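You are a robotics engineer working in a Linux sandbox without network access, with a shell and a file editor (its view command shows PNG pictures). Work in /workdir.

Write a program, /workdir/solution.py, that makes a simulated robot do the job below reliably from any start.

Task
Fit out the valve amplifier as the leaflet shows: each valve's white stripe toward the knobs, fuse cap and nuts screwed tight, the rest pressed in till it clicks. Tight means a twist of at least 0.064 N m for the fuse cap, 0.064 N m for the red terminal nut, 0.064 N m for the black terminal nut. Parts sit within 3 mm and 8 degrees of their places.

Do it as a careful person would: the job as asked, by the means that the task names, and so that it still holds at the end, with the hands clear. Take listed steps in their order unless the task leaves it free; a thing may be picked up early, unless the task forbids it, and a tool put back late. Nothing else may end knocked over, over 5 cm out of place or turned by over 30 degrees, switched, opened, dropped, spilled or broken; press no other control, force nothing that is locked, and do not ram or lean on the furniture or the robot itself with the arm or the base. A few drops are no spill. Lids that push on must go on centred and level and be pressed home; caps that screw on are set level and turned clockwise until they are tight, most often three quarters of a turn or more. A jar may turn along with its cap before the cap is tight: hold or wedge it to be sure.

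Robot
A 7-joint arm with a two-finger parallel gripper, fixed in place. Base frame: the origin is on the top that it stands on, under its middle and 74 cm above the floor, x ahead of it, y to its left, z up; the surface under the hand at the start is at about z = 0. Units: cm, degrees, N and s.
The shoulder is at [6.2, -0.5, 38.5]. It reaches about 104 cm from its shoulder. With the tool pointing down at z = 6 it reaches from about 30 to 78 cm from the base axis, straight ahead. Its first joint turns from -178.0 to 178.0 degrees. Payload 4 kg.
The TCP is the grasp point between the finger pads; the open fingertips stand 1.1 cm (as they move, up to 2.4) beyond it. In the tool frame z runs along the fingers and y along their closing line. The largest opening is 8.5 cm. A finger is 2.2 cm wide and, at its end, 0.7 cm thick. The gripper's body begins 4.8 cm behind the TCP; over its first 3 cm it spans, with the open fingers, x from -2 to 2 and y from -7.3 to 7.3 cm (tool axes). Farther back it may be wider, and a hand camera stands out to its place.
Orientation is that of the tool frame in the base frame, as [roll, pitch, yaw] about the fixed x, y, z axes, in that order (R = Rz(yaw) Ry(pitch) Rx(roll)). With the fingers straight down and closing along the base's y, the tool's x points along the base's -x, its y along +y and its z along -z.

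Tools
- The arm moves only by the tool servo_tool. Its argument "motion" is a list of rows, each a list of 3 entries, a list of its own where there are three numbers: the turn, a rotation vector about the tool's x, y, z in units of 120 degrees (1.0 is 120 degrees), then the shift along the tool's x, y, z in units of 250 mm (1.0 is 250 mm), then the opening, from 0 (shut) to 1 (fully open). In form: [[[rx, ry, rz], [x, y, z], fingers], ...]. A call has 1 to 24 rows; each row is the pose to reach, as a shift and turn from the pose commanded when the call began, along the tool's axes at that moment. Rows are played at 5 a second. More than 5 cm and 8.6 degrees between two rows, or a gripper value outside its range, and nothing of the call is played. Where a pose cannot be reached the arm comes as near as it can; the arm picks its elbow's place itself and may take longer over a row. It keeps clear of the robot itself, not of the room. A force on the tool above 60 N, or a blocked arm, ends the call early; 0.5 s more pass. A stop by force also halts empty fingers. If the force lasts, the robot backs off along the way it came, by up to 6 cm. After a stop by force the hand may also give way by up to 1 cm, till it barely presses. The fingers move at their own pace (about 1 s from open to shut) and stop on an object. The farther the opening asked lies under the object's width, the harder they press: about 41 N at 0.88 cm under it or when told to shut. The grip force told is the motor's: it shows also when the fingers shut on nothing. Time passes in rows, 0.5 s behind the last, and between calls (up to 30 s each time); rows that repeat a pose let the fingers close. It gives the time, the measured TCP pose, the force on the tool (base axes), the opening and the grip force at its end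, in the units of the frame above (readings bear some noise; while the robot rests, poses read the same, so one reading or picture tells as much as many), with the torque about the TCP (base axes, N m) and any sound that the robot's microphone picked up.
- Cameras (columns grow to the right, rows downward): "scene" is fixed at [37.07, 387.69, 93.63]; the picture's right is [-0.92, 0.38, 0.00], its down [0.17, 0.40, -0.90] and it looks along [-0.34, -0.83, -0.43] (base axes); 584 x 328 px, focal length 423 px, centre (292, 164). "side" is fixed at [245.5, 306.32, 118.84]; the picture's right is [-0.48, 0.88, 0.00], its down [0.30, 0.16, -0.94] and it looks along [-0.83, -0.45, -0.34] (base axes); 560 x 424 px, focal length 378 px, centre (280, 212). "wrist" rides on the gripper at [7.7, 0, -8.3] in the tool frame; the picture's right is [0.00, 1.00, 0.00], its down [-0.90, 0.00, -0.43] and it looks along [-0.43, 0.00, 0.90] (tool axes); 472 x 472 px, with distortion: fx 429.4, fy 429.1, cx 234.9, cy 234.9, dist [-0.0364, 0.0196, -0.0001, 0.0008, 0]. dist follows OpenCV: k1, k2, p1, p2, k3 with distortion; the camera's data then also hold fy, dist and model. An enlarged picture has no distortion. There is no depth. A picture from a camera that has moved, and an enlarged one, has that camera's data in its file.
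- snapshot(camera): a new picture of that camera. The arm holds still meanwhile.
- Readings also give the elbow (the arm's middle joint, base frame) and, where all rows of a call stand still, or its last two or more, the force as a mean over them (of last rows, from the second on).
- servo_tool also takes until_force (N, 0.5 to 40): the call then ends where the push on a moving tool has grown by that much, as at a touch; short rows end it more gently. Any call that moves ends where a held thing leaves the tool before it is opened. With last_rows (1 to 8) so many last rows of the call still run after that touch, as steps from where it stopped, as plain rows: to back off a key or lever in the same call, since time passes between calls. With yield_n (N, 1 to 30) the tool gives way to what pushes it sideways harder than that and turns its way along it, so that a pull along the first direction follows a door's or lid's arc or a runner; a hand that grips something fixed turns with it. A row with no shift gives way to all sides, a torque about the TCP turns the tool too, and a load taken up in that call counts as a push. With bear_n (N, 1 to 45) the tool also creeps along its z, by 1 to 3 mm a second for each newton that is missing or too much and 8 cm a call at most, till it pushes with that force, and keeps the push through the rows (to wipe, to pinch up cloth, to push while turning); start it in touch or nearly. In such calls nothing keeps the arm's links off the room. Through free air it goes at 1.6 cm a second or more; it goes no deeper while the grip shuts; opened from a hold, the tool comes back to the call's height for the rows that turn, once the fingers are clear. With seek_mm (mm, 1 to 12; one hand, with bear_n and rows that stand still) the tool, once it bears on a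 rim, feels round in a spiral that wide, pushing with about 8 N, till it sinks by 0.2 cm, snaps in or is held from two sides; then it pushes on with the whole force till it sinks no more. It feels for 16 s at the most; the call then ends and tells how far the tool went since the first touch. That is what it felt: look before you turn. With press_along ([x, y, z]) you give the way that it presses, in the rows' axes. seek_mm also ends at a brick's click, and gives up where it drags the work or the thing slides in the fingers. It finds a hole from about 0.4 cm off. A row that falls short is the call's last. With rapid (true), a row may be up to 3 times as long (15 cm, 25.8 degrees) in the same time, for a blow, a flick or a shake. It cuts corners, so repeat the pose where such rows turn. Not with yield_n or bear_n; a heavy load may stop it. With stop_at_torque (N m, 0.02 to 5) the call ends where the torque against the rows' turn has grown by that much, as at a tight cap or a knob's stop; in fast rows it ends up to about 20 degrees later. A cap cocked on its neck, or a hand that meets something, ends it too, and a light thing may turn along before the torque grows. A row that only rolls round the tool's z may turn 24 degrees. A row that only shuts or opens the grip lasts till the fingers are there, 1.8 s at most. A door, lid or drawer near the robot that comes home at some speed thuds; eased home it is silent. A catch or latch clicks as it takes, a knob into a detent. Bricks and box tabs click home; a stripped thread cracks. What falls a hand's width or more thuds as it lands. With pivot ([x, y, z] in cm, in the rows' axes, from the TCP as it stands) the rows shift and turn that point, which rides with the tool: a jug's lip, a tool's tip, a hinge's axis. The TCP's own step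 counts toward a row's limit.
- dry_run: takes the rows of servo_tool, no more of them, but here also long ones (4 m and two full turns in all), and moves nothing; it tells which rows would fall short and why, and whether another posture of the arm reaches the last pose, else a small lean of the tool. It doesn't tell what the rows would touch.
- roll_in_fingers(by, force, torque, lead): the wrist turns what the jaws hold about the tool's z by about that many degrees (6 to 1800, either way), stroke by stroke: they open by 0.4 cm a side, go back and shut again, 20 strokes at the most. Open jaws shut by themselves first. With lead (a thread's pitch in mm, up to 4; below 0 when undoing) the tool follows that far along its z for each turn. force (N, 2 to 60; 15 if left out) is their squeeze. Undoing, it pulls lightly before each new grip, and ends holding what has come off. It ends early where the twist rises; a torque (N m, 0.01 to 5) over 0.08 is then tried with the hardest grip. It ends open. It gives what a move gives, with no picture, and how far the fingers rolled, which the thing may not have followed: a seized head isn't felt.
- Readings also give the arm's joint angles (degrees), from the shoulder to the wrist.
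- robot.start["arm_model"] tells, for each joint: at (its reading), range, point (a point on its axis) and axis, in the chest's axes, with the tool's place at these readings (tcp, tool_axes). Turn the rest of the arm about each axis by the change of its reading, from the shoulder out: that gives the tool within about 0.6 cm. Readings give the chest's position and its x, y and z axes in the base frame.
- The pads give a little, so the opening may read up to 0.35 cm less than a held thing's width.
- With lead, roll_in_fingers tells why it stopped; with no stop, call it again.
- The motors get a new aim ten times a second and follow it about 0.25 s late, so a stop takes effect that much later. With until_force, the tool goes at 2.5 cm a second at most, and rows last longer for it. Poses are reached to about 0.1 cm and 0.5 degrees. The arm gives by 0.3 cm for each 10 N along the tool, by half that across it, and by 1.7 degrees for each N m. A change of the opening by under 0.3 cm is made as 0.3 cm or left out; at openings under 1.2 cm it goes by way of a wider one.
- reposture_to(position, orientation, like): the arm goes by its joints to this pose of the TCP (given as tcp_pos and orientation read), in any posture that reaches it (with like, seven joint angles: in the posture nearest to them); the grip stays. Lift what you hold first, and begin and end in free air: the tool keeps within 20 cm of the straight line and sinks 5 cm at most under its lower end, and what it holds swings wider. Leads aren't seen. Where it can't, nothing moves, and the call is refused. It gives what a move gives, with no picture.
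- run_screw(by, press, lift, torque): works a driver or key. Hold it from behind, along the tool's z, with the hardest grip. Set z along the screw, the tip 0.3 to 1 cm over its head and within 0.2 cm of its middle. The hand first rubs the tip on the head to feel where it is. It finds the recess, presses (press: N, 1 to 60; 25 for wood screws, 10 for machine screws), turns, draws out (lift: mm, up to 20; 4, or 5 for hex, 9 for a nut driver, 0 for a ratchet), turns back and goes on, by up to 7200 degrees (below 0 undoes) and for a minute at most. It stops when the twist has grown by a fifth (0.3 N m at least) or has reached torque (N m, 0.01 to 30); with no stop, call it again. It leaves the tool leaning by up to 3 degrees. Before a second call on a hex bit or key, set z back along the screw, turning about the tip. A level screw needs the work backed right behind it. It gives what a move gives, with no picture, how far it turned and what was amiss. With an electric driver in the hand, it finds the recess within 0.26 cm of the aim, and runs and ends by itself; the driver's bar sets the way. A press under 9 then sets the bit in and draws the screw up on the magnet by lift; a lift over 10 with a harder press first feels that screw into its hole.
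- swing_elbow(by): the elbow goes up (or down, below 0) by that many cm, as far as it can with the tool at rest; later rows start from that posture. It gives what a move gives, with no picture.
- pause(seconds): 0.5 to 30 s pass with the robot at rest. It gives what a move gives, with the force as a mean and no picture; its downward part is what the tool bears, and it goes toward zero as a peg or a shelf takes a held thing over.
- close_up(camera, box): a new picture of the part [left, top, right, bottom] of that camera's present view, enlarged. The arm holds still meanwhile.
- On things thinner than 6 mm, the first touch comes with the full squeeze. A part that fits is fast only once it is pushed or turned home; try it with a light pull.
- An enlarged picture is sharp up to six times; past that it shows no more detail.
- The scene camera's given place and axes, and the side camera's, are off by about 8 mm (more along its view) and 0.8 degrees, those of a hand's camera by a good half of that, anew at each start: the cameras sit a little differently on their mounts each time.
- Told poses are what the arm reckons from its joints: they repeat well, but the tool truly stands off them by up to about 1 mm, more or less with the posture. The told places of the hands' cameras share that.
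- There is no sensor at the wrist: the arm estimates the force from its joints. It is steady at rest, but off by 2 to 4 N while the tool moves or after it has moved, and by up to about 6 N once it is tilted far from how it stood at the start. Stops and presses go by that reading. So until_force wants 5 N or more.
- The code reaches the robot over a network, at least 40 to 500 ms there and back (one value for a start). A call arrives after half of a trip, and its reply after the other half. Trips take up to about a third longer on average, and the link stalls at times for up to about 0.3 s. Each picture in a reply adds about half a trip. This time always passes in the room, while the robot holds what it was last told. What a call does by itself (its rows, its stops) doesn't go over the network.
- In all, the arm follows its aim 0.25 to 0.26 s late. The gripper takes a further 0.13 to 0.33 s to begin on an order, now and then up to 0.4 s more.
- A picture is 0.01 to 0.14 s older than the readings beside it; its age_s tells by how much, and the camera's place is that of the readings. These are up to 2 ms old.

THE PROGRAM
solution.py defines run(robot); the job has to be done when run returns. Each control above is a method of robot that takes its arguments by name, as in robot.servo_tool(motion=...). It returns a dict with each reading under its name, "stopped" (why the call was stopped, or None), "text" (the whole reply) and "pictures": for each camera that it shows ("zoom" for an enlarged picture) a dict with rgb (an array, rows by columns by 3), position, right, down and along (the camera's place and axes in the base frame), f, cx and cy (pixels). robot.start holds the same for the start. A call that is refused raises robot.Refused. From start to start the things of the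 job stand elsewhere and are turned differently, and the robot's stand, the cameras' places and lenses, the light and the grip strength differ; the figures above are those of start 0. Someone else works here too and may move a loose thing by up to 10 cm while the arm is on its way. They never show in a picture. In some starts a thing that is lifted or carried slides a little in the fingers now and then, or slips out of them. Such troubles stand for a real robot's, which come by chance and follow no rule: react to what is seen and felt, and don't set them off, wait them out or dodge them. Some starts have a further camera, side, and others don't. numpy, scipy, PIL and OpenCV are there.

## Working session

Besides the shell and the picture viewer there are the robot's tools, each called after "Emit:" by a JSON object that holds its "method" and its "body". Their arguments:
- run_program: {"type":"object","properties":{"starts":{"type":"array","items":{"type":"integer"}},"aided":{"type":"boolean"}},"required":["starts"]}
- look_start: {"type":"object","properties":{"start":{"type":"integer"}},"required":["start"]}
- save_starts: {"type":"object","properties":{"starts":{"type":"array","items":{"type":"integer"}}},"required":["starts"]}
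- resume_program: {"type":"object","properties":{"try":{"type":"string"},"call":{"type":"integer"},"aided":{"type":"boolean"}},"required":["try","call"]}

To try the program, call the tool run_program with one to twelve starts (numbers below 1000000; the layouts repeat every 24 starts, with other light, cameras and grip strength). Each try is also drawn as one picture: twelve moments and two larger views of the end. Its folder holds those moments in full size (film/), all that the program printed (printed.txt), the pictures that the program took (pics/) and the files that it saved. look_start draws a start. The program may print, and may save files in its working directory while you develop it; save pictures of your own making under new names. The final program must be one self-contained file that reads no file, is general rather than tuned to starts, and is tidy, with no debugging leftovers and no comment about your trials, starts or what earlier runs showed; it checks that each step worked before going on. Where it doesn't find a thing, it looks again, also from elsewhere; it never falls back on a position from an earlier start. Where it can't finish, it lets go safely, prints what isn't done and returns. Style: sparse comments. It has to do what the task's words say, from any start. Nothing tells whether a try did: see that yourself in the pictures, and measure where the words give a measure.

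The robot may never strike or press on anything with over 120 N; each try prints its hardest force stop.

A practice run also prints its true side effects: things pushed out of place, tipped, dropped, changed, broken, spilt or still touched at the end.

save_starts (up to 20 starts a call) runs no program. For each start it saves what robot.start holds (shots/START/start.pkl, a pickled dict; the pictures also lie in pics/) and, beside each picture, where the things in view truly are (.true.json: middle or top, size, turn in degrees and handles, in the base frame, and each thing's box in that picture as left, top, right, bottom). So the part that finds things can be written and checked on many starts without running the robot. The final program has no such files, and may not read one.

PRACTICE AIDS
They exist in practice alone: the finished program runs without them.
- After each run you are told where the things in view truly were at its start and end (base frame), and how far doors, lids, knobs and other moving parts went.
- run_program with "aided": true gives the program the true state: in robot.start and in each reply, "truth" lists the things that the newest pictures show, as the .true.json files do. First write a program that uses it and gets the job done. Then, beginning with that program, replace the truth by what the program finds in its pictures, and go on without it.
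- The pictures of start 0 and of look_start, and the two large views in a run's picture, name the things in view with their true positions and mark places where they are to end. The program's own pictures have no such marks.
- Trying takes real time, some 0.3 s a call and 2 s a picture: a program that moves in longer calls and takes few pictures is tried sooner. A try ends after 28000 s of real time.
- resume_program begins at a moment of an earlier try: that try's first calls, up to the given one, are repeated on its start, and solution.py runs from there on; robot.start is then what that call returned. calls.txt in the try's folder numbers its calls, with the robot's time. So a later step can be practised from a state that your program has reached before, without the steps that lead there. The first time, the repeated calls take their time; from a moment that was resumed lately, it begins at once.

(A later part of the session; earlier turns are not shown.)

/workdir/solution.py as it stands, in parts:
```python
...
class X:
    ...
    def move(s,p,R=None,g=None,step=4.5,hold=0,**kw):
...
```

```bash
cd /workdir && cat src/00_head.py src/10_geom.py src/30_view.py
```

```text
"""Fits out the valve amplifier. Lengths are in cm, angles in degrees, poses are 4x4 matrices."""
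import cv2
import numpy as np
from scipy.optimize import least_squares
from scipy.spatial.transform import Rotation

EX, EY, EZ = np.eye(3)


class Trouble(Exception):
    """A step went wrong; the caller looks again and retries."""


# ---------------------------------------------------------------- geometry

def norm(v):
    return np.linalg.norm(v, axis=-1)


def unit(v):
    return v / np.maximum(norm(v), 1e-9)[..., None]


def wrap(a):
    return (a + 180) % 360 - 180


def heading(v):
    return np.degrees(np.arctan2(v[..., 1], v[..., 0]))


def angle(a, b):
    return np.degrees(np.arccos(np.clip((unit(a) * unit(b)).sum(-1), -1, 1)))


def rot(axis, deg):
    x, y, z = axis
    K = np.array([[0, -z, y], [z, 0, -x], [-y, x, 0]])
    t = np.radians(np.asarray(deg, float))[..., None, None]
    return np.eye(3) + np.sin(t) * K + (1 - np.cos(t)) * (K @ K)


def frame(p=(0, 0, 0), R=np.eye(3)):
    p = np.asarray(p, float)
    T = np.zeros(np.broadcast_shapes(p.shape[:-1], R.shape[:-2]) + (4, 4))
    T[..., :3, :3], T[..., :3, 3], T[..., 3, 3] = R, p, 1
    return T


def turn(axis, deg):
    return frame(R=rot(axis, deg))


def twist(x):
    return frame(x[:3], Rotation.from_rotvec(x[3:6], degrees=True).as_matrix())


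def rotvec(R):
    return Rotation.from_matrix(R).as_rotvec(degrees=True)


inv = np.linalg.inv


def apply(T, P):
    P = np.asarray(P, float)
    if P.ndim == 1:
        return T[..., :3, :3] @ P + T[..., :3, 3]
    return P @ np.swapaxes(T[..., :3, :3], -1, -2) + T[..., None, :3, 3]


def spaced(a, b, step):
    return np.linspace(a, b, int(np.ceil(np.linalg.norm(np.subtract(b, a)) / step)) + 1)


def circle(r, z, n):
    t = np.arange(n) * 2 * np.pi / n
    return np.stack([r * np.cos(t), r * np.sin(t), np.full(n, float(z))], 1)


class Round:
    """A solid of revolution, as (z, r) from the bottom up; rims are the circles that show as edges."""

    def __init__(self, profile, colour=None, rims=None, at=(0, 0), sides=True):
        self.z, self.r = np.array(profile, float).T
        self.colour, self.at, self.sides = colour, np.array([*at, 0.]), sides
        self.rims = [profile[0], profile[-1]] if rims is None else rims
        self.centre = self.at + EZ * (self.z[0] + self.z[-1]) / 2
        self.size = np.hypot(self.r.max(), (self.z[-1] - self.z[0]) / 2)

    def distance(self, P):
        z = P[..., 2]
        a = np.hypot(P[..., 0] - self.at[0], P[..., 1] - self.at[1]) - np.interp(z, self.z, self.r)
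        b = np.maximum(self.z[0] - z, z - self.z[-1])
        return np.minimum(np.maximum(a, b), 0) + np.hypot(np.maximum(a, 0), np.maximum(b, 0))

    def skin(self, step):
        """Surface points with their normals and areas."""
        line = np.array([(self.z[0], 0), *zip(self.z, self.r), (self.z[-1], 0)])
        P, N, A = [], [], []
        for a, b in zip(line, line[1:]):
            cuts = spaced(a, b, step)
            dz, dr = unit(b - a)
            for z, r in (cuts[1:] + cuts[:-1]) / 2:
                n = max(3, int(2 * np.pi * r / step))
                P.append(circle(r, z, n))
                N.append(circle(dz, -dr, n))
                A.append(np.full(n, 2 * np.pi * r / n * norm(b - a) / (len(cuts) - 1)))
        return np.vstack(P) + self.at, np.vstack(N), np.hstack(A)

    def hull(self, step):
        z = np.union1d(spaced(self.z[0], self.z[-1], step), [self.z[self.r.argmax()]])
        return np.vstack([circle(r, h, max(6, int(2 * np.pi * r / step) // 4 * 4 + 4))
                          for h, r in zip(z, np.interp(z, self.z, self.r))]) + self.at

    def edges(self, eye, step):
        """Points and tangents of the rims and of the outline seen from eye."""
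        P, D = [np.zeros((0, 3))], [np.zeros((0, 3))]
        for z, r in self.rims:
            ring = circle(r, z, max(8, int(2 * np.pi * r / step)))
            P.append(ring)
            D.append(unit(np.cross(EZ, ring)))
        eye = eye - self.at
        for k in range(len(self.z) - 1 if self.sides else 0):
            dz, dr = self.z[k + 1] - self.z[k], self.r[k + 1] - self.r[k]
            c = (self.r[k] + dr / dz * (eye[2] - self.z[k])) / max(norm(eye[:2]), 1e-6)
            if abs(c) < 1 and dz > step:
                for side in (-1, 1):
                    out = rot(EZ, heading(eye) + side * np.degrees(np.arccos(c)))[:, 0]
                    cuts = spaced(out * self.r[k] + EZ * self.z[k], out * self.r[k + 1] + EZ * self.z[k + 1], step)
                    P.append((cuts[1:] + cuts[:-1]) / 2)
                    D.append(unit(np.diff(cuts, axis=0)))
        return np.vstack(P) + self.at, np.vstack(D)


class Block:
    """A box between two corners, in the frame T; its edges are rounded by bevel."""

    def __init__(self, low, high, colour=None, T=np.eye(4), bevel=0.):
        self.half = np.abs(np.subtract(high, low)) / 2
        self.T = T @ frame(np.add(low, high) / 2)
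        self.colour, self.bevel = colour, bevel
        self.centre, self.size = self.T[:3, 3], norm(self.half)

    def distance(self, P):
        d = np.abs((P - self.centre) @ self.T[:3, :3]) - self.half + self.bevel
        return np.minimum(d.max(-1), 0) + norm(np.maximum(d, 0)) - self.bevel

    def _grid(self, axes):
        return np.stack(np.meshgrid(*axes, indexing="ij"), -1).reshape(-1, 3)

    def skin(self, step):
        cuts = [spaced(-h, h, step) for h in self.half]
        P, N, A = [], [], []
        for k in range(3):
            for side in (-1, 1):
                face = self._grid([[side * self.half[k]] if j == k else (c[1:] + c[:-1]) / 2
                                   for j, c in enumerate(cuts)])
                P.append(face)
                N.append(np.tile(side * self.T[:3, k], (len(face), 1)))
                A.append(np.full(len(face), 4 * self.half.prod() / self.half[k] / len(face)))
        return apply(self.T, np.vstack(P)), np.vstack(N), np.hstack(A)

    def hull(self, step):
        P = self._grid([spaced(-h, h, step) for h in self.half])
        return apply(self.T, P[(np.abs(P) > self.half - 1e-6).any(1)])

    def edges(self, eye, step):
        eye = apply(inv(self.T), eye)
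        core = self.half - self.bevel
        P, D = [], []
        for k, along in enumerate(np.eye(3)):
            for corner in self._grid([[0] if j == k else [-1, 1] for j in range(3)]):
                facing = ((eye - corner * self.half) * corner > 0).sum()
                out = unit(np.cross(along, eye - corner * core)) if facing == 1 else unit(corner)
                cuts = spaced(-core[k], core[k], step)
                mid = (cuts[1:] + cuts[:-1])[:, None] / 2
                P.append(corner * core + out * np.sign(out @ corner) * self.bevel + mid * along)
                D.append(np.tile(self.T[:3, k], (len(mid), 1)))
        return apply(self.T, np.vstack(P)), np.vstack(D)


class Body:
    """Solids that move as one."""

    def __init__(self, solids, pose=np.eye(4)):
        self.solids, self.pose = solids, pose

    def distance(self, P, reach=3.):
        """How far the points are from the body; anything beyond reach reads as reach."""
        L = apply(inv(self.pose), P.reshape(-1, 3))
        d = np.full(len(L), reach)
        low, high = L.min(0), L.max(0)
        for s in self.solids:
            if norm(np.clip(s.centre, low, high) - s.centre) < s.size + reach:
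                gap = L - s.centre
                near = np.nonzero(np.einsum("ij,ij->i", gap, gap) < (s.size + reach) ** 2)[0]
                d[near] = np.minimum(d[near], s.distance(L[near]))
        return d.reshape(P.shape[:-1])


def hidden(P, eye, bodies):
    """Which of the points are out of sight from eye."""
    way = np.r_[np.arange(.15, 2, .15), np.arange(2, 14, .4)]
    rays = P[:, None] + np.minimum(way, norm(eye - P)[:, None] - 2)[..., None] * unit(eye - P)[:, None]
    lost = np.zeros(len(P), bool)
    for body in bodies:
        if not lost.all():
            opaque = Body([s for s in body.solids if s.colour != "glass"], body.pose)
            lost[~lost] = opaque.distance(rays[~lost], .1).min(1) < -.035
    return lost


# ---------------------------------------------------------------- pictures

class View:
    """One undistorted picture of the wrist camera, with the tool's pose and opening at that moment."""

    def __init__(self, picture, tool, opening, mount):
        self.rgb = picture["rgb"].astype(np.float32)
        axes = np.array([picture["right"], picture["down"], picture["along"]]).T
        self.told = frame(picture["position"], Rotation.from_matrix(axes).as_matrix())
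        self.f, self.middle = picture["f"], np.array([picture["cx"], picture["cy"]])
        self.tool, self.opening, self.mount = tool, opening, mount
        self.soft = np.sqrt(cv2.GaussianBlur(self.rgb, (0, 0), .7) + 8)

    @property
    def pose(self):
        return self.told @ twist(self.mount)

    @property
    def eye(self):
        return self.pose[:3, 3]

    def project(self, P, pose=None):
        L = apply(inv(self.pose if pose is None else pose), P)
        return L[..., :2] / np.maximum(L[..., 2:], .1) * self.f + self.middle

    def rays(self, uv):
        flat = (uv - self.middle) / self.f
        return np.concatenate([flat, np.ones_like(flat[..., :1])], -1) @ self.pose[:3, :3].T

    def onto(self, uv, z):
        d = self.rays(uv)
        return self.eye + d * ((z - self.eye[2]) / np.minimum(d[..., 2], -1e-3))[..., None]

    def holds(self, uv, margin=3):
        return ((uv > margin) & (uv < np.array(self.rgb.shape[1::-1]) - 1 - margin)).all(-1)

    def scale(self, P):
        return self.f / norm(P - self.eye)

    def sample(self, image, uv):
        flat = uv.reshape(-1, 2).astype(np.float32)
        rows = np.resize(flat, (len(flat) // 512 + 1, 512, 2))
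        got = cv2.remap(image, rows, None, cv2.INTER_LINEAR, borderMode=cv2.BORDER_REPLICATE)
        return got.reshape(-1, *image.shape[2:])[:len(flat)].reshape(uv.shape[:-1] + image.shape[2:])

    def hand(self):
        return Body(finger_solids(self.opening), self.tool)

    def steps_across(self, uv, normal, reach):
        """Offsets and heights of the three sharpest colour steps along each normal."""
        t = np.arange(-np.ceil(reach) - 2, np.ceil(reach) + 2.1, .5)
        aside = normal[:, ::-1] * [-1, 1]
        line = uv[:, None] + t[:, None] * normal[:, None]
        colour = sum(self.sample(self.soft, line + k * aside[:, None]) for k in (-2, -1, 0, 1, 2)) / 5
        change = colour[:, 4:] - colour[:, :-4]
        g = norm(2 * change - change.mean(-1, keepdims=True))
        a, b, c = g[:, :-2], g[:, 1:-1], g[:, 2:]
        height = np.where((b > a) & (b >= c) & (b > .25), b, 0)
        place = t[3:-3] + .25 * (a - c) / np.minimum(a - 2 * b + c, -1e-6)
        best = np.argsort(-height, axis=1)[:, :3]
        return np.take_along_axis(place, best, 1), np.take_along_axis(height, best, 1)


def outline(view, solids, pose, others, step):
    """The visible edge points of the solids, in their own frame, with their places and normals in the picture."""
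    eye = apply(inv(pose), view.eye)
    P, D = map(np.vstack, zip(*[s.edges(eye, step) for s in solids]))
    W = apply(pose, P)
    uv = view.project(W)
    seen = view.holds(uv)
    if seen.any():
        seen[seen] = ~hidden(W[seen], view.eye, [Body(solids, pose), view.hand(), *others])
    along = unit(view.project(apply(pose, P + .01 * D)) - uv)
    return P[seen], uv[seen], along[seen, ::-1] * [1, -1]


def fit_edges(solids, pose, views, pivot, loose, reach, others=(), step=.2):
    """Moves pose till the solids' edges lie on edges in the views.

    loose tells how far it may shift along and turn about the axes of the frame pivot.
    Gives the pose and the share of the visible edge that was met.
    """
    x, loose = np.zeros(6), np.asarray(loose, float)
    own = inv(pivot) @ pose
    share = 0.
    for width in np.geomspace(reach, .06, 4):
        now, found = pivot @ twist(x) @ own, []
        for view in views:
            P, uv, normal = outline(view, solids, now, others, step)
            if len(P):
                px = view.scale(now[:3, 3])
                found.append((view, P, uv, normal, px, *view.steps_across(uv, normal, max(2, 1.5 * width * px))))
        if sum(len(f[1]) for f in found) < 8:
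            return pose, 0.
        for tight in (1, .8, .65, .5):
            poses = pivot @ np.array([twist(x + d) for d in np.vstack([np.zeros(6), np.eye(6) * 1e-3])]) @ own
            H, g, met = np.diag(1 / loose ** 2), -x / loose ** 2, []
            for view, P, uv, normal, px, place, height in found:
                moved = ((view.project(apply(poses, P)) - uv) * normal).sum(-1) / px
                miss = place / px - moved[0][:, None]
                sigma = max(width * tight, .6 / px)
                w = np.minimum(height, 2.5) * np.exp(-.5 * (miss / sigma) ** 2)
                w /= w.sum(1, keepdims=True) + .3
                J = (moved[1:] - moved[0]) * 1e3
                H += (J * w.sum(1)) @ J.T / (4 * sigma ** 2)
                g += J @ (w * miss).sum(1) / (4 * sigma ** 2)
                met.append(((np.abs(miss) < max(.05, 1 / px)) & (height > .4)).any(1))
            x = x + np.linalg.solve(H, g)
            share = np.hstack(met).mean()
    return pivot @ twist(x) @ own, share
```

```bash
cd /workdir && cat dev/kin0.py dev/ex.py; nproc; free -g; python3 -c "import numpy, scipy, cv2; print(numpy.__version__, scipy.__version__, cv2.__version__)"
```

```text
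import numpy as np, cv2, json, pickle
from scipy.spatial.transform import Rotation as Rot
def rodr(a,t):
    K=np.array([[0,-a[2],a[1]],[a[2],0,-a[0]],[-a[1],a[0],0]])
    return np.eye(3)+np.sin(t)[...,None,None]*K+(1-np.cos(t))[...,None,None]*(K@K)
def unit(v): return v/np.linalg.norm(v,axis=-1,keepdims=True)
def wrap(a): return (a+180)%360-180
EZ=np.array([0,0,1.]);EY=np.array([0,1.,0]);EX=np.array([1.,0,0])
class Kin:
    def __init__(s,start):
        m=start['arm_model']; C=np.array(start['chest axes']).T; c=np.array(start['chest position'])
        s.at=np.array(m['at']); s.lim=np.array(m['range'])
        s.pt=np.array(m['point'])@C.T+c; s.ax=unit(np.array(m['axis'])@C.T)
        s.tcp=C@m['tcp']+c; s.R=Rot.from_matrix(C@np.array(m['tool_axes']).T).as_matrix()
        s.L1=np.linalg.norm(s.pt[3]-s.pt[1]); s.L2=np.linalg.norm(s.pt[5]-s.pt[3]); s.L3=np.linalg.norm(s.tcp-s.pt[5])
        s.S=np.array([*s.pt[0,:2],s.pt[1,2]])
    def fk(s,q):
        q=np.radians(np.atleast_2d(q)-s.at); n=len(q)
        R=np.tile(np.eye(3),(n,1,1)); t=np.zeros((n,3)); P=[];A=[]
        for j in range(7):
            P.append(R@s.pt[j]+t); A.append(R@s.ax[j])
            R=R@rodr(s.ax[j],q[:,j]); t=P[-1]-R@s.pt[j]
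        return R@s.tcp+t,R@s.R,np.stack(P,1),np.stack(A,1)
    def follow(s,q,p,R,its=4):
        q=np.atleast_2d(q).astype(float)
        for _ in range(its+1):
            p0,R0,P,A=s.fk(q)
            e=np.concatenate([(p-p0)/30,Rot.from_matrix(R@R0.transpose(0,2,1)).as_rotvec()],1)
            if _==its: break
            J=np.concatenate([np.cross(A,p0[:,None]-P)/30,A],2)
            q=q+np.degrees((J@np.linalg.solve(J.transpose(0,2,1)@J+1e-3*np.eye(6),e[...,None]))[...,0])
        return q,np.linalg.norm(e,axis=1)*30
    def ik(s,p,R,swivels=np.arange(-60,61,15.)):
        W=p-R[:,2]*s.L3; d=W-s.S; D=np.linalg.norm(d); u=d/D
        ca=(s.L1**2+D*D-s.L2**2)/(2*s.L1*D)
        if abs(ca)>=1: return np.zeros((0,7))
        up=unit(EZ-u*u[2]); w=np.radians(swivels)[:,None]
        a=ca*u+np.sqrt(1-ca*ca)*(np.cos(w)*up+np.sin(w)*np.cross(up,u)); f=unit(d-s.L1*a)
        q1=np.arctan2(a[:,1],a[:,0]);q2=np.arccos(a[:,2])
        M=rodr(EZ,q1)@rodr(EY,q2); l=np.einsum('nji,nj->ni',M,f)
        q3=-np.arctan2(l[:,1],l[:,0]);q4=np.arccos(l[:,2])
        M=M@rodr(EZ,-q3)@rodr(EY,q4); N=M.transpose(0,2,1)@R@np.diag([-1,-1,1.])
        q5=-np.arctan2(N[:,1,2],N[:,0,2]);q6=np.arccos(N[:,2,2].clip(-1,1));q7=-np.arctan2(N[:,2,1],-N[:,2,0])
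        q=np.degrees(np.stack([q1,q2,q3,q4,q5,q6,q7],1))
        q=np.vstack([q,q*[1,-1,1,1,1,1,1]+[180,0,180,0,0,0,0]]); q=np.vstack([q,q*[1,1,1,1,1,-1,1]+[0,0,0,0,180,0,180]])
        q,e=s.follow(wrap(q),p,R); q=wrap(q)
        return q[(e<.3)&(np.minimum(q-s.lim[:,0],s.lim[:,1]-q).min(1)>3)]
def pose(r):
    return np.array(r['tcp_pos'],float), Rot.from_euler('xyz',r['orientation'],degrees=True).as_matrix()
def down(yaw,pitch=0):
    c,s=np.cos(np.radians(yaw)),np.sin(np.radians(yaw))
    R=np.array([[c,s,0],[s,-c,0],[0,0,-1.]])
    return R@Rot.from_euler('y',pitch,degrees=True).as_matrix()
np.set_printoptions(precision=2,suppress=True,linewidth=150)
class X:
    def __init__(s,robot):
        s.robot=robot; s.k=Kin(robot.start if 'arm_model' in robot.start else pickle.load(open('/workdir/shots/0/start.pkl','rb'))); s.r=robot.start; s.g=1.; s.cmd=pose(s.r); s.out=[]; s.ok=None
    def go(s,p,R,zmin=None):
        k=s.k;q0=np.array(s.r['joint angles']); Q=k.ik(np.array(p,float),R)
        if len(Q)==0: return False
        cost=np.abs(Q-q0)@[1,1,1,1,.3,.5,.3]+5*(k.fk(Q)[2][:,3,2].max()-k.fk(Q)[2][:,3,2])+3*np.maximum(0,np.abs(Q[:,[0,2,4,6]]).max(1)-130)
        for q in Q[np.argsort(cost)]:
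            t,_,P,_=k.fk(q0+(q-q0)*np.linspace(0,1,20)[:,None])
            if t[:,2].min()<min(t[0,2],t[-1,2])-2: continue
            if s.ok and not s.ok(np.vstack([t,P[:,3],P[:,5]])): continue
            try: s.r=s.robot.reposture_to(position=list(p),orientation=list(Rot.from_matrix(R).as_euler('xyz',degrees=True)),like=list(q))
            except s.robot.Refused as e: continue
            s.cmd=(np.array(p,float),R); return True
        return False
    def move(s,p,R=None,g=None,step=4.5,hold=0,**kw):
        if g is not None: s.g=g/8.5
        p0,R0=s.cmd; R=R0 if R is None else R; p=np.array(p,float)
        d=R0.T@(p-p0); w=Rot.from_matrix(R0.T@R).as_rotvec(degrees=True)
        n=max(1,int(np.ceil(max(np.linalg.norm(d)/step,np.linalg.norm(w)/8))))
        rows=[[list(w*min(k,n)/n/120),list(d*min(k,n)/n/25),s.g] for k in range(1,n+1+hold)]
        s.r=s.robot.servo_tool(motion=rows,**kw)
        s.cmd=pose(s.r) if s.r['stopped'] or 'bear_n' in kw or 'yield_n' in kw else (p,R)
        return s.r
    def by(s,d,**kw): return s.move(s.cmd[0]+d,**kw)
    def grip(s,w): return s.move(s.cmd[0],g=w)
    def snap(s,tag=''):
        r=s.robot.snapshot(camera='wrist'); s.pic=r['pictures']['wrist']
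        s.out.append(dict(tag=tag,pic=s.pic,truth=r.get('truth'),pose=pose(s.r),q=s.r['joint angles'])); return r.get('truth')
    def zoom(s,P,size,tag=''):
        p,R=pose(s.r); d=R.T@(np.array(P)-p)-[7.7,0,-8.3]; z=d@[-.43,0,.9028]
        u=235+429*d[1]/z; v=235+429*(d@[-.9028,0,-.43])/z; h=min(235,max(39.4,size/2*429/z))
        u=np.clip(u,h,472-h); v=np.clip(v,h,472-h)
        r=s.robot.close_up(camera='wrist',box=[u-h,v-h,u+h,v+h])
        s.out.append(dict(tag=tag,pic=r['pictures']['zoom'],truth=r.get('truth'),pose=pose(s.r),q=s.r['joint angles'])); return r.get('truth')
    def view(s,P,dist,heading,off):
        # camera looks at P, travelling along heading, off = degrees from straight down
        R=down(heading+180,25.5-off); p=np.array(P)-dist*R@[-.43,0,.9028]-R@[7.7,0,-8.3]
        return s.go(p,R)
    def say(s,tag):
        r=s.r; extra=[l for l in r['text'].split('\n') if not l.split(':')[0] in('time_s','tcp_pos','orientation','contact_force','ft_torque','opening','grip_force','joint angles','elbow','chest position','chest axes') and not l.startswith('joints allow')]
        print(tag,r['tcp_pos'],'F',r['contact_force'],'Tz',r['ft_torque'][2],'w',r['opening'],*[e.split(';')[0][:75] for e in extra if not e.startswith('mean')])
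    def save(s): pickle.dump(s.out,open('out.pkl','wb'))
    def exact(s,p,R=None):
        R=s.cmd[1] if R is None else R; p=np.array(p,float); s.move(p,R)
        p1,R1=pose(s.r); s.move(p+(p-p1),R@R1.T@R)
    def tr(s,name,near):
        T=[t for t in s.zoom(near,9,name) if t['name']==name]
        if T: t=min(T,key=lambda t:np.linalg.norm(np.array(t['centre'])-near)); print('  truth',name,t['centre'],t['yaw'],t['tilt']); return t
2
               total        used        free      shared  buff/cache   available
Mem:               3           0           3           0           0           3
Swap:              0           0           0
2.3.5 1.16.1 4.12.0
```

```bash
cd /workdir && cat dev/survey0.py | head -80; cat dev/ortho.py; cat dev/mont.py; cat dev/meas.py; python3 - <<'E'
import pickle,json
s=pickle.load(open('shots/0/start.pkl','rb'))
print(s.keys()); print(s['text']); print(s['arm_model'])
E
ls shots/0 shots/0/pics
```

```text
import numpy as np, cv2, json, pickle
from scipy.spatial.transform import Rotation as Rot
def rodr(a,t):
    K=np.array([[0,-a[2],a[1]],[a[2],0,-a[0]],[-a[1],a[0],0]])
    return np.eye(3)+np.sin(t)[...,None,None]*K+(1-np.cos(t))[...,None,None]*(K@K)
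def unit(v): return v/np.linalg.norm(v,axis=-1,keepdims=True)
def wrap(a): return (a+180)%360-180
EZ=np.array([0,0,1.]);EY=np.array([0,1.,0]);EX=np.array([1.,0,0])
class Kin:
    def __init__(s,start):
        m=start['arm_model']; C=np.array(start['chest axes']).T; c=np.array(start['chest position'])
        s.at=np.array(m['at']); s.lim=np.array(m['range'])
        s.pt=np.array(m['point'])@C.T+c; s.ax=unit(np.array(m['axis'])@C.T)
        s.tcp=C@m['tcp']+c; s.R=Rot.from_matrix(C@np.array(m['tool_axes']).T).as_matrix()
        s.L1=np.linalg.norm(s.pt[3]-s.pt[1]); s.L2=np.linalg.norm(s.pt[5]-s.pt[3]); s.L3=np.linalg.norm(s.tcp-s.pt[5])
        s.S=np.array([*s.pt[0,:2],s.pt[1,2]])
    def fk(s,q):
        q=np.radians(np.atleast_2d(q)-s.at); n=len(q)
        R=np.tile(np.eye(3),(n,1,1)); t=np.zeros((n,3)); P=[];A=[]
        for j in range(7):
            P.append(R@s.pt[j]+t); A.append(R@s.ax[j])
            R=R@rodr(s.ax[j],q[:,j]); t=P[-1]-R@s.pt[j]
        return R@s.tcp+t,R@s.R,np.stack(P,1),np.stack(A,1)
    def follow(s,q,p,R,its=4):
        q=np.atleast_2d(q).astype(float)
        for _ in range(its+1):
            p0,R0,P,A=s.fk(q)
            e=np.concatenate([(p-p0)/30,Rot.from_matrix(R@R0.transpose(0,2,1)).as_rotvec()],1)
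            if _==its: break
            J=np.concatenate([np.cross(A,p0[:,None]-P)/30,A],2)
            q=q+np.degrees((J@np.linalg.solve(J.transpose(0,2,1)@J+1e-3*np.eye(6),e[...,None]))[...,0])
        return q,np.linalg.norm(e,axis=1)*30
    def ik(s,p,R,swivels=np.arange(-60,61,15.)):
        W=p-R[:,2]*s.L3; d=W-s.S; D=np.linalg.norm(d); u=d/D
        ca=(s.L1**2+D*D-s.L2**2)/(2*s.L1*D)
        if abs(ca)>=1: return np.zeros((0,7))
        up=unit(EZ-u*u[2]); w=np.radians(swivels)[:,None]
        a=ca*u+np.sqrt(1-ca*ca)*(np.cos(w)*up+np.sin(w)*np.cross(up,u)); f=unit(d-s.L1*a)
        q1=np.arctan2(a[:,1],a[:,0]);q2=np.arccos(a[:,2])
        M=rodr(EZ,q1)@rodr(EY,q2); l=np.einsum('nji,nj->ni',M,f)
        q3=-np.arctan2(l[:,1],l[:,0]);q4=np.arccos(l[:,2])
        M=M@rodr(EZ,-q3)@rodr(EY,q4); N=M.transpose(0,2,1)@R@np.diag([-1,-1,1.])
        q5=-np.arctan2(N[:,1,2],N[:,0,2]);q6=np.arccos(N[:,2,2].clip(-1,1));q7=-np.arctan2(N[:,2,1],-N[:,2,0])
        q=np.degrees(np.stack([q1,q2,q3,q4,q5,q6,q7],1))
        q=np.vstack([q,q*[1,-1,1,1,1,1,1]+[180,0,180,0,0,0,0]]); q=np.vstack([q,q*[1,1,1,1,1,-1,1]+[0,0,0,0,180,0,180]])
        q,e=s.follow(wrap(q),p,R); q=wrap(q)
        return q[(e<.3)&(np.minimum(q-s.lim[:,0],s.lim[:,1]-q).min(1)>3)]
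def pose(r):
    return np.array(r['tcp_pos'],float), Rot.from_euler('xyz',r['orientation'],degrees=True).as_matrix()
def down(yaw,pitch=0):
    c,s=np.cos(np.radians(yaw)),np.sin(np.radians(yaw))
    R=np.array([[c,s,0],[s,-c,0],[0,0,-1.]])
    return R@Rot.from_euler('y',pitch,degrees=True).as_matrix()
import time
np.set_printoptions(precision=1,suppress=True,linewidth=150)
def run(robot):
    k=Kin(robot.start); st={'r':robot.start}; out=[]
    def go(p,R,ok=None):
        q0=np.array(st['r']['joint angles']); Q=k.ik(p,R)
        if len(Q)==0: print('no ik'); return False
        cost=np.abs(Q-q0)@[1,1,1,1,.3,.5,.3]+3*np.abs(k.fk(Q)[2][:,3,2]-82)
        for q in Q[np.argsort(cost)]:
            path=q0+(q-q0)*np.linspace(0,1,20)[:,None]
            t,_,P,_=k.fk(path)
            if t[:,2].min()<33: continue
            if ok and not ok(np.vstack([t,P[:,3],P[:,5]])): continue
            t0=st['r']['time_s']
            try: st['r']=r=robot.reposture_to(position=list(p),orientation=list(Rot.from_matrix(R).as_euler('xyz',degrees=True)),like=list(q))
            except robot.Refused as e: print('refused',e,q0,q); continue
            return True
        print('none'); return False
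    def snap():
        r=robot.snapshot(camera='wrist'); s=st['r']
        out.append(dict(pic=r['pictures']['wrist'],truth=r.get('truth'),pose=pose(s),q=s['joint angles'])); return r['truth']
    p,R=pose(robot.start)
    st['r']=robot.servo_tool(motion=[[[0,0,0],[0,0,-(40-p[2])/25*i/4],1] for i in range(1,5)])
    def view(X,h,ok=None):
        az=np.degrees(np.arctan2(X[1],X[0]-6))
        for tilt,dy in ((20,45),(20,90),(10,45),(0,45),(30,45),(20,135),(-10,45),(-20,45)):
            sg=-1 if st['r']['joint angles'][6]>0 else 1
import sys,glob
exec(open('/workdir/dev/kin0.py').read())
def ortho(f,S=8):
    out,c=pickle.load(open(f,'rb'))
    M=rodr(EZ,np.radians(np.array(c['yaw']))); C=np.array(c['centre']);C[2]=0
    u,v=np.meshgrid(np.arange(-62,52,1/S),np.arange(45,-42,-1/S))
    P=C+np.stack([u,v,0*u],-1)@M.T
    img=np.zeros(u.shape+(3,),np.uint8); best=np.full(u.shape,1e9)
    for o in out:
        p=o['pic']; d=P-p['position']; z=d@p['along']; x=d@p['right']/z; y=d@p['down']/z; r2=x*x+y*y; k=1+p['dist'][0]*r2+p['dist'][1]*r2*r2
        a=p['cx']+p['f']*x*k; b=p['cy']+p['fy']*y*k
        ok=(z>0)&(a>0)&(a<471)&(b>0)&(b<471)&~((b>315)&(abs(a-235)>125))
        sc=np.hypot(d[...,0],d[...,1]); m=ok&(sc<best); best[m]=sc[m]
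        img[m]=cv2.remap(p['rgb'][...,::-1].copy(),a.astype('f4'),b.astype('f4'),1)[m]
    T={}
    for o in out:
        for t in o['truth']: T[(t['name'],tuple(t['centre']))]=t
    return img,T,M,C
if __name__=='__main__':
    ims=[]
    for f in sys.argv[2:]:
        img,T,M,C=ortho(f+'/survey.pkl',float(sys.argv[1]));S=float(sys.argv[1])
        px=lambda X:tuple(((M.T@(np.array(X)-C))[:2]*[S,-S]+[62*S,45*S]).astype(int).tolist())
        cv2.circle(img,px([6,0,0]),int(24*S),(0,255,255),1)
        cv2.polylines(img,[np.array([px([12,-15,0]),px([12,20,0]),px([-9,20,0]),px([-9,-15,0])])],True,(0,255,0))
        cv2.putText(img,f.split('_')[-1],(5,20),0,.7,(255,255,255))
        ims.append(img)
    n=1 if len(ims)==1 else 2 if len(ims)<=4 else 3
    while len(ims)%n: ims.append(0*ims[0])
    cv2.imwrite('/workdir/pics/t.png',np.vstack([np.hstack(ims[i:i+n]) for i in range(0,len(ims),n)]))
import sys,pickle,cv2,numpy as np,glob
d=sorted(glob.glob('/workdir/runs/*'))[-1] if sys.argv[1]=='-' else sys.argv[1]
out=pickle.load(open(d+'/out.pkl','rb')); n=int(sys.argv[2]); S=int(sys.argv[3])
idx=eval(sys.argv[4]) if len(sys.argv)>4 else range(len(out))
ims=[]
for i in idx:
    o=out[i]; im=cv2.resize(o['pic']['rgb'][::-1,::-1,::-1],(S,S),interpolation=cv2.INTER_AREA); cv2.putText(im,f"{i} {o['tag']}",(4,16),0,.5,(0,255,255)); ims.append(im)
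while len(ims)%n: ims.append(0*ims[0])
cv2.imwrite('/workdir/pics/t.png',np.vstack([np.hstack(ims[i:i+n]) for i in range(0,len(ims),n)]))
import pickle,sys
for f in ('00_head','10_geom','30_view'): exec(open(f'/workdir/src/{f}.py').read())
np.set_printoptions(precision=3,suppress=True,linewidth=150)
def finger_solids(w): return [Block((-1.1,s*w/2,-3),(1.1,s*(w/2+1.5),1.2)) for s in(-1,1)]+[Block((-2,s*w/2,-6),(2,s*(w/2+3),-2.5)) for s in(-1,1)]
x,FX=pickle.load(open('/tmp/ba.pkl','rb'))
def mk(o,fx): return View(o['pic'],frame(*o['pose']),8.5,np.r_[fx[:3],np.degrees(fx[3:])])
out=pickle.load(open('/workdir/runs/011_start4/out.pkl','rb'))
V=[mk(o,FX[i] if i<11 else x[6:]) for i,o in enumerate(out)]
V2=[mk(o,x[6:]) for o in pickle.load(open('/workdir/runs/010_start4/out.pkl','rb'))]
CH=frame([31,14,0],rot(EZ,-90))
def dims(build,p0,views,posef,reach=.3,sig=None,others=()):
    p=np.array(p0,float); p0=p.copy(); sig=np.ones(len(p)) if sig is None else np.array(sig)
    for width in np.geomspace(reach,.03,6):
        obs=[]
        for v in views:
            T=posef(p); S=build(p); eye=apply(inv(T),v.eye)
            E=lambda q,v=v: [np.vstack(a) for a in zip(*[s.edges(apply(inv(posef(q)),v.eye),.12) for s in build(q)])]
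            P,D=E(p); W=apply(T,P); uv=v.project(W); ok=v.holds(uv)
            if not ok.any(): continue
            ok[ok]=~hidden(W[ok],v.eye,[Body(S,T),v.hand(),*others])
            if not ok.any(): continue
            n=unit(v.project(apply(T,P+.01*D))-uv)[:,::-1]*[1,-1]; px=v.scale(W.mean(0))
            J=[]
            for k in range(len(p)):
                for h in (1e-5,-1e-5):
                    q=p.copy();q[k]+=h; Q=E(q)[0]
                    if len(Q)==len(P): J.append(((v.project(apply(posef(q),Q))-uv)*n).sum(1)[ok]/px/h); break
                else: J.append(np.zeros(ok.sum()))
            obs.append((np.array(J),px,*v.steps_across(uv[ok],n[ok],max(2,1.5*width*px))))
        d=np.zeros(len(p))
        for it in range(6):
            H=np.diag(1/sig**2);g=(p0-p-d)/sig**2; m=[]
            for J,px,pl,h in obs:
                miss=pl/px-(d@J)[:,None]; s=max(width*.7,.5/px); w=np.minimum(h,2.5)*np.exp(-.5*(miss/s)**2); w/=w.sum(1,keepdims=True)+.3
                H+=(J*w.sum(1))@J.T/s**2; g+=J@(w*miss).sum(1)/s**2; m.append(w.sum(1)>.4)
            d+=np.linalg.solve(H,g)
        p+=d
    return p,np.hstack(m).mean().round(2)
def draw(v,S,T,others=()):
    im=cv2.resize(v.rgb[...,::-1].astype('u1'),None,fx=2,fy=2)
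    for u in outline(v,S,T,others,.15)[1]: cv2.circle(im,tuple((u*2+.5).round().astype(int).tolist()),1,(0,255,0),-1)
    return im
if __name__=='__main__':
    C=V[:11]+V2[6:]
    cf=lambda p:CH
    print('box',dims(lambda p:[Block((p[0],p[1],0),(p[2],p[3],p[4]),bevel=.1)],[-17,-10,17,10,5.2],C,cf,.6))
    for u in(-13.2,0,13.2): print('sock',dims(lambda p:[Round([(p[5],p[2]),(p[3],p[2]),(7,p[4])],at=p[:2],rims=[(p[5],p[2]),(7,p[4])])],[u,-.45,1.8,6.9,1.7,5.3],C,cf,.3))
    for u in(-4.4,4.4): print('ring',dims(lambda p:[Round([(p[4],p[2]),(p[3],p[2])],at=p[:2])],[u,6,2.2,6.6,5.3],C,cf,.4))
    for u in(-13.2,13.2): print('trafo',dims(lambda p:[Block((p[0]-p[2],p[1]-p[3],5.2),(p[0]+p[2],p[1]+p[3],p[4]),bevel=.15)],[u,6,2.5,2.6,10.6],C,cf,.5))
    print('fuse',dims(lambda p:[Round([(p[6],p[2]),(p[3],p[2])],at=p[:2]),Round([(p[3],p[4]),(p[5],p[4])],at=p[:2])],[-14,-6.5,.95,6.8,.7,7.8,5.3],C,cf,.4))
    print('lamp',dims(lambda p:[Round([(p[6],p[2]),(p[3],p[2])],at=p[:2]),Round([(p[3],p[4]),(p[5],p[4])],at=p[:2])],[-9.2,-6.5,.95,5.6,.5,6.5,5.3],C,cf,.4))
    for u in(-3.6,2.4): print('shaft',dims(lambda p:[Round([(5.5,p[2]),(p[3],p[2])],at=p[:2])],[u,-6.5,.3,6.6],C,cf,.4))
    for u in(8.8,13.6): print('term',dims(lambda p:[Round([(p[6],p[2]),(p[3],p[2])],at=p[:2]),Round([(p[3],p[4]),(p[5],p[4])],at=p[:2])],[u,-6.5,.95,5.7,.3,7,5.3],C,cf,.5))
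dict_keys(['stopped', 'text', 'time_s', 'tcp_pos', 'orientation', 'contact_force', 'ft_torque', 'opening', 'grip_force', 'joint angles', 'elbow', 'chest position', 'chest axes', 'pictures', 'arm_model'])
time_s: 0.0
tcp_pos: [56.95, -4.3, 27.34]
orientation: [180.0, 0.0, -180.0]
contact_force: [0.0, 0.0, 0.0]
ft_torque: [0.0, 0.0, 0.0]
opening: 8.5
grip_force: 0.2
joint angles: [23.5, 40.6, 49.8, 85.9, -32.3, 68.5, -148.7]
elbow: [31.69, 10.4, 70.1]
chest position: [-0.01, 0.01, 38.49]
chest axes: [[1.0, -0.0002, 0.0], [0.0002, 1.0, 0.0], [0.0, 0.0, 1.0]]
{'at': [23.54, 40.6, 49.75, 85.94, -32.26, 68.53, -148.65], 'range': [[-175.0, 175.0], [-126.0, 126.0], [-175.0, 175.0], [2.0, 145.0], [-175.0, 175.0], [-117.0, 117.0], [-175.0, 175.0]], 'point': [[6.0, 0.0, -12.83], [6.21, -0.49, 0.0], [19.02, 4.39, 15.98], [31.75, 10.38, 31.64], [48.49, 0.82, 23.7], [56.92, -4.3, 19.83], [56.94, -4.28, 3.08]], 'axis': [[0.0, 0.0, 1.0], [-0.3994, 0.9168, 0.0], [-0.5966, -0.2599, -0.7593], [0.2733, 0.8238, -0.4967], [-0.7949, 0.4842, 0.3656], [0.5203, 0.854, 0.0002], [-0.0005, 0.0001, 1.0]], 'slides': [False, False, False, False, False, False, False], 'tcp': [56.94, -4.28, -11.12], 'tool_axes': [[-1.0, 0.0, -0.0005], [0.0, 1.0, -0.0001], [0.0005, -0.0001, -1.0]]}
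shots/0:
pics
start.pkl

shots/0/pics:
000_scene.json
000_scene.png
000_scene.true.json
000_side.json
000_side.png
000_side.true.json
000_wrist.json
000_wrist.png
000_wrist.true.json
```

View /workdir/start0/pics/000_wrist.png

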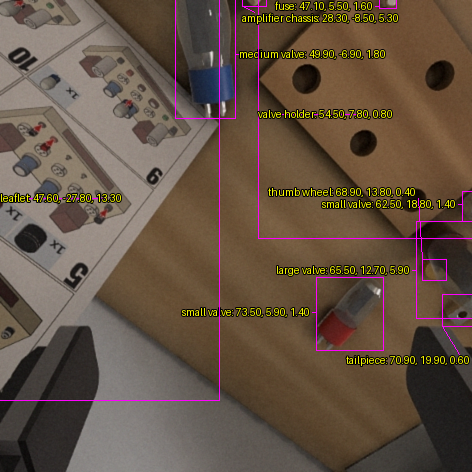

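```bash
cd /workdir && python3 dev/ortho.py 7 runs/008_start0 runs/009_start2 runs/009_start4 runs/009_start7; python3 - <<'E'
import pickle,json,glob
import numpy as np
for s in (0,4):
    for cam in ('scene',):
        t=json.load(open(f'/workdir/shots/{s}/pics/000_{cam}.true.json'))
        t=t if isinstance(t,list) else t.get('things',t)
        print(s,len(t)); 
        for x in t[:3]: print(x)
E
```

```text
0 14
{'name': 'fuse', 'centre': [47.1, 5.5, 1.6], 'size': [0.6, 0.6, 3.2], 'yaw': -135.0, 'tilt': 0, 'foot_top_z': [0.0, 3.2]}
{'name': 'transformer cover', 'centre': [15.4, -35.3, 2.9], 'size': [5.6, 6.0, 5.8], 'yaw': -49.0, 'tilt': 0, 'foot_top_z': [0.0, 5.8], 'box': [136, 62, 146, 67]}
{'name': 'small valve', 'centre': [62.5, 18.8, 1.4], 'size': [2.9, 2.9, 8.4], 'yaw': -2.0, 'tilt': 90, 'foot_top_z': [-0.6, 3.5]}
4 12
{'name': 'fuse', 'centre': [34.4, 37.2, 1.6], 'size': [0.6, 0.6, 3.2], 'yaw': -90.0, 'tilt': 0, 'foot_top_z': [0.0, 3.2]}
{'name': 'transformer cover', 'centre': [52.7, -12.8, 2.9], 'size': [5.6, 6.0, 5.8], 'yaw': -3.0, 'tilt': 0, 'foot_top_z': [0.0, 5.8], 'box': [120, 59, 128, 67]}
{'name': 'transformer cover', 'centre': [41.5, -10.2, 2.9], 'size': [5.6, 6.0, 5.8], 'yaw': -31.0, 'tilt': 0, 'foot_top_z': [0.0, 5.8]}
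```

View /workdir/pics/t.png

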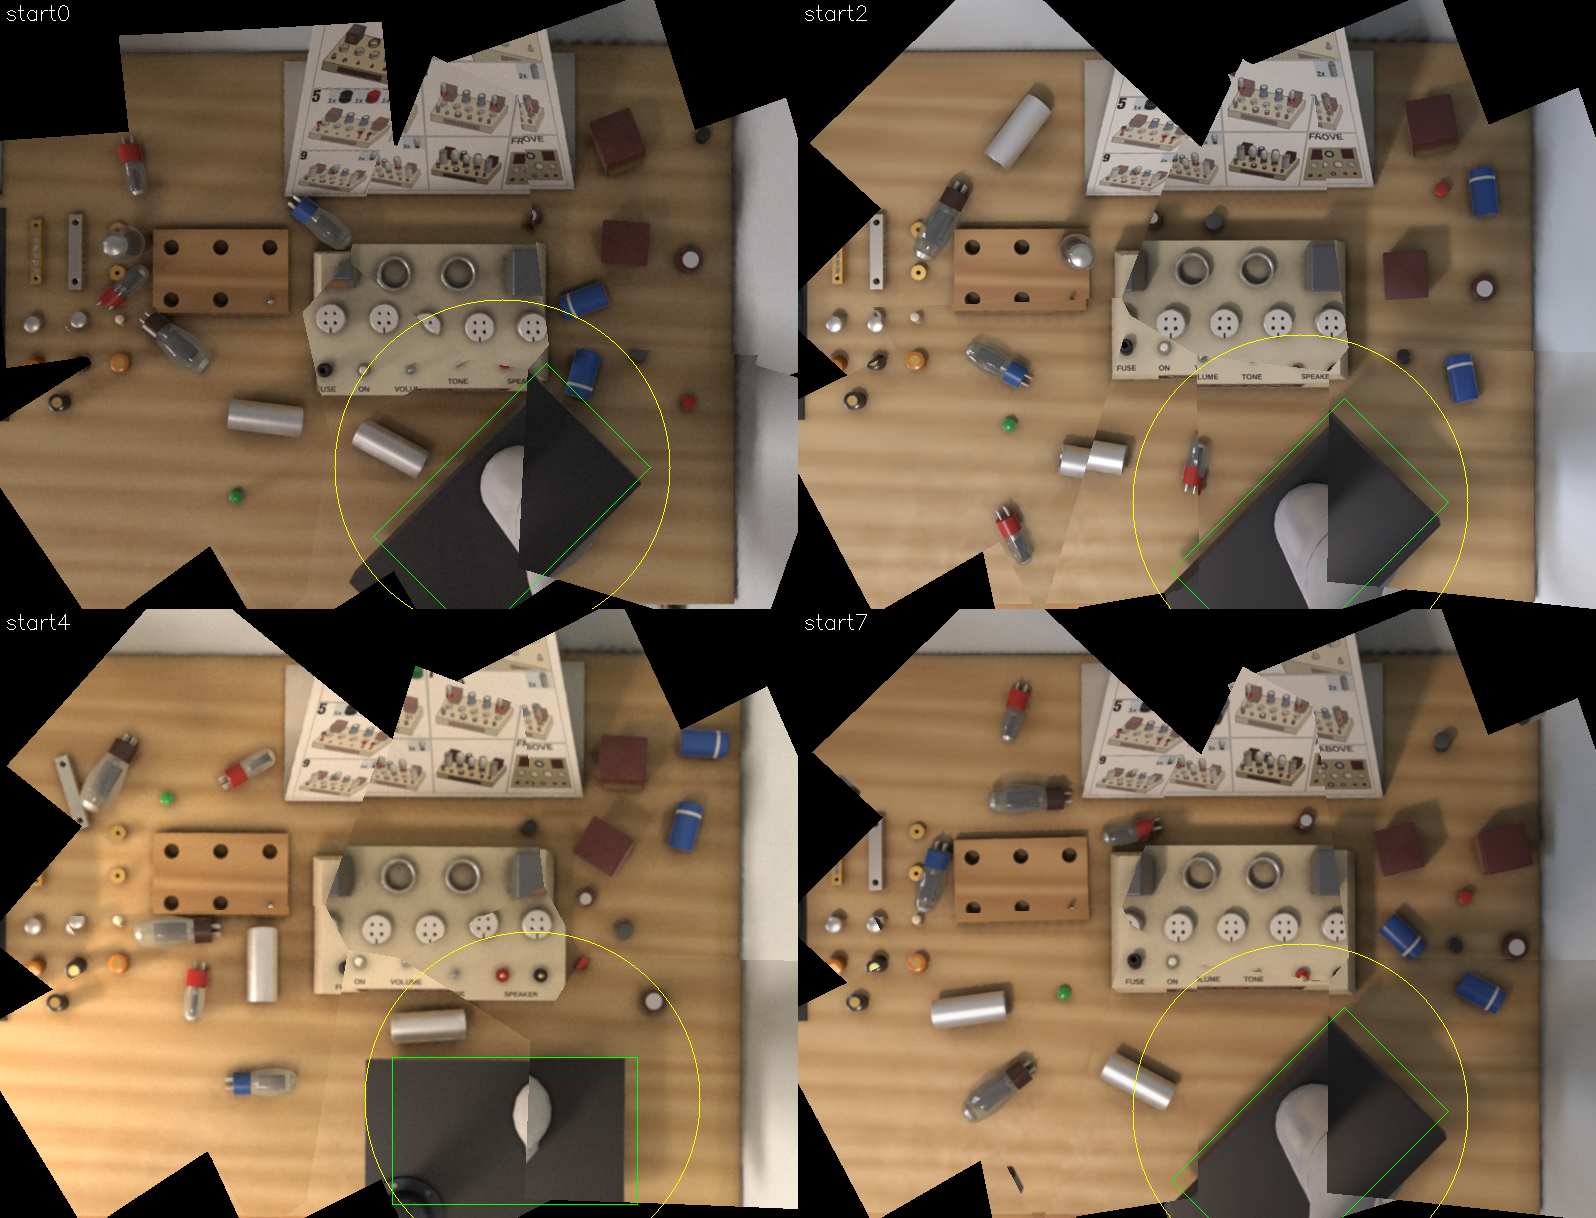

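```bash
cd /workdir
python3 - <<'E'
import pickle
for f in ('009_start2','008_start0'):
    out,c=pickle.load(open(f'/workdir/runs/{f}/survey.pkl','rb'))
    print(f,c['centre'],c['yaw'])
    T={}
    for o in out:
        for t in o['truth']: T[(t['name'],tuple(t['centre']))]=t
    for t in T.values():
        if any(k in t['name'] for k in ('valve','shield','capac','knob','nut')) and t['centre'][0]<(70): print(' ',t['name'],t['centre'],t['yaw'],t['tilt'],[k for k in t if k not in('name','centre','yaw','tilt','size','box','foot_top_z')])
E
tail -32 solution.py
```

```text
009_start2 [31.8, -12.0, 5.3] -135.0
  small knob [48.7, -14.5, 0.9] 30.0 0 []
  small valve [19.8, 6.7, 1.4] 30.0 91 []
  small valve [32.2, 31.2, 1.4] -112.0 91 []
  valve shield [31.2, 16.2, 2.1] -145.0 90 []
  medium valve [50.3, 15.9, 1.8] 106.0 88 []
  large valve [55.7, -3.1, 6.3] -135.0 0 []
  capacitor [18.0, -49.4, 1.8] 141.0 90 []
  capacitor [1.4, -28.1, 1.8] 146.0 90 []
  red terminal nut [22.4, -45.7, 0.9] -67.0 0 []
  black terminal nut [9.4, -24.7, 0.9] -175.0 0 []
  large knob [8.6, -40.2, 0.9] -118.0 0 []
  valve holder [58.0, 4.2, 0.8] -135.0 0 []
  orange knob [59.0, 23.6, 0.8] -135.0 0 []
008_start0 [28.3, -8.5, 5.3] -135.0
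  small knob [27.4, -29.0, 0.9] 25.0 0 []
  small valve [62.5, 18.8, 1.4] -2.0 90 []
  valve shield [19.7, 8.4, 2.1] 17.0 90 []
  valve shield [35.9, 18.4, 2.1] 38.0 90 []
  medium valve [49.9, -6.9, 1.8] -84.0 88 []
  large valve [65.5, 12.7, 5.9] 139.0 0 []
  large valve [51.8, 19.7, 2.0] -84.0 86 []
  capacitor [6.2, -17.4, 1.8] -60.0 90 []
  capacitor [13.9, -25.9, 1.8] -114.0 90 []
  red terminal nut [-6.8, -25.0, 0.9] 166.0 0 []
  large knob [7.6, -40.3, 0.9] 163.0 0 []
  black terminal nut [18.5, -53.9, 0.9] -139.0 0 []
  valve holder [54.5, 7.8, 0.8] -135.0 0 []
  orange knob [55.4, 27.1, 0.8] -135.0 0 []
        r=s.robot.close_up(camera='wrist',box=[u-h,v-h,u+h,v+h])
        s.out.append(dict(tag=tag,pic=r['pictures']['zoom'],truth=r.get('truth'),pose=pose(s.r),q=s.r['joint angles'])); return r.get('truth')
    def view(s,P,dist,heading,off):
        # camera looks at P, travelling along heading, off = degrees from straight down
        R=down(heading+180,25.5-off); p=np.array(P)-dist*R@[-.43,0,.9028]-R@[7.7,0,-8.3]
        return s.go(p,R)
    def say(s,tag):
        r=s.r; extra=[l for l in r['text'].split('\n') if not l.split(':')[0] in('time_s','tcp_pos','orientation','contact_force','ft_torque','opening','grip_force','joint angles','elbow','chest position','chest axes') and not l.startswith('joints allow')]
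        print(tag,r['tcp_pos'],'F',r['contact_force'],'Tz',r['ft_torque'][2],'w',r['opening'],*[e.split(';')[0][:75] for e in extra if not e.startswith('mean')])
    def save(s): pickle.dump(s.out,open('out.pkl','wb'))
    def exact(s,p,R=None):
        R=s.cmd[1] if R is None else R; p=np.array(p,float); s.move(p,R)
        p1,R1=pose(s.r); s.move(p+(p-p1),R@R1.T@R)
    def tr(s,name,near):
        T=[t for t in s.zoom(near,9,name) if t['name']==name]
        if T: t=min(T,key=lambda t:np.linalg.norm(np.array(t['centre'])-near)); print('  truth',name,t['centre'],t['yaw'],t['tilt']); return t
def run(robot):
    x=X(robot); x.g=0; x.say('start')
    rz=lambda a:rodr(EZ,np.radians(np.array(float(a))))
    def tr():
        t=[t for t in x.zoom(x.cmd[0]-[0,0,2],5) if t['name']=='fuse cap'][0]; return t['centre'][2],t['yaw']
    P,R=x.cmd
    for w in (0,3.2,2.05,0,3.2):
        x.grip(w); L=[]
        for k in range(1,9):
            x.move(P,R@rz(8*k)); L.append(x.r['ft_torque'][2])
            if x.r.get('heard'): print(x.r['heard'])
        print(w,x.r['grip_force'],L,np.mean(L).round(3),tr()); x.grip(3.2); x.move(P,R)
    x.grip(0); x.move(P,R@rz(60),stop_at_torque=.1); x.say('stop'); print(x.r['orientation'])
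    x.r=robot.roll_in_fingers(by=200,force=30,torque=.15,lead=1.5); x.say('roll'); x.cmd=pose(x.r); print(tr())
    x.r=robot.roll_in_fingers(by=200,force=60,torque=1,lead=1.5); x.say('roll'); x.cmd=pose(x.r); print(tr())
    x.save()
```

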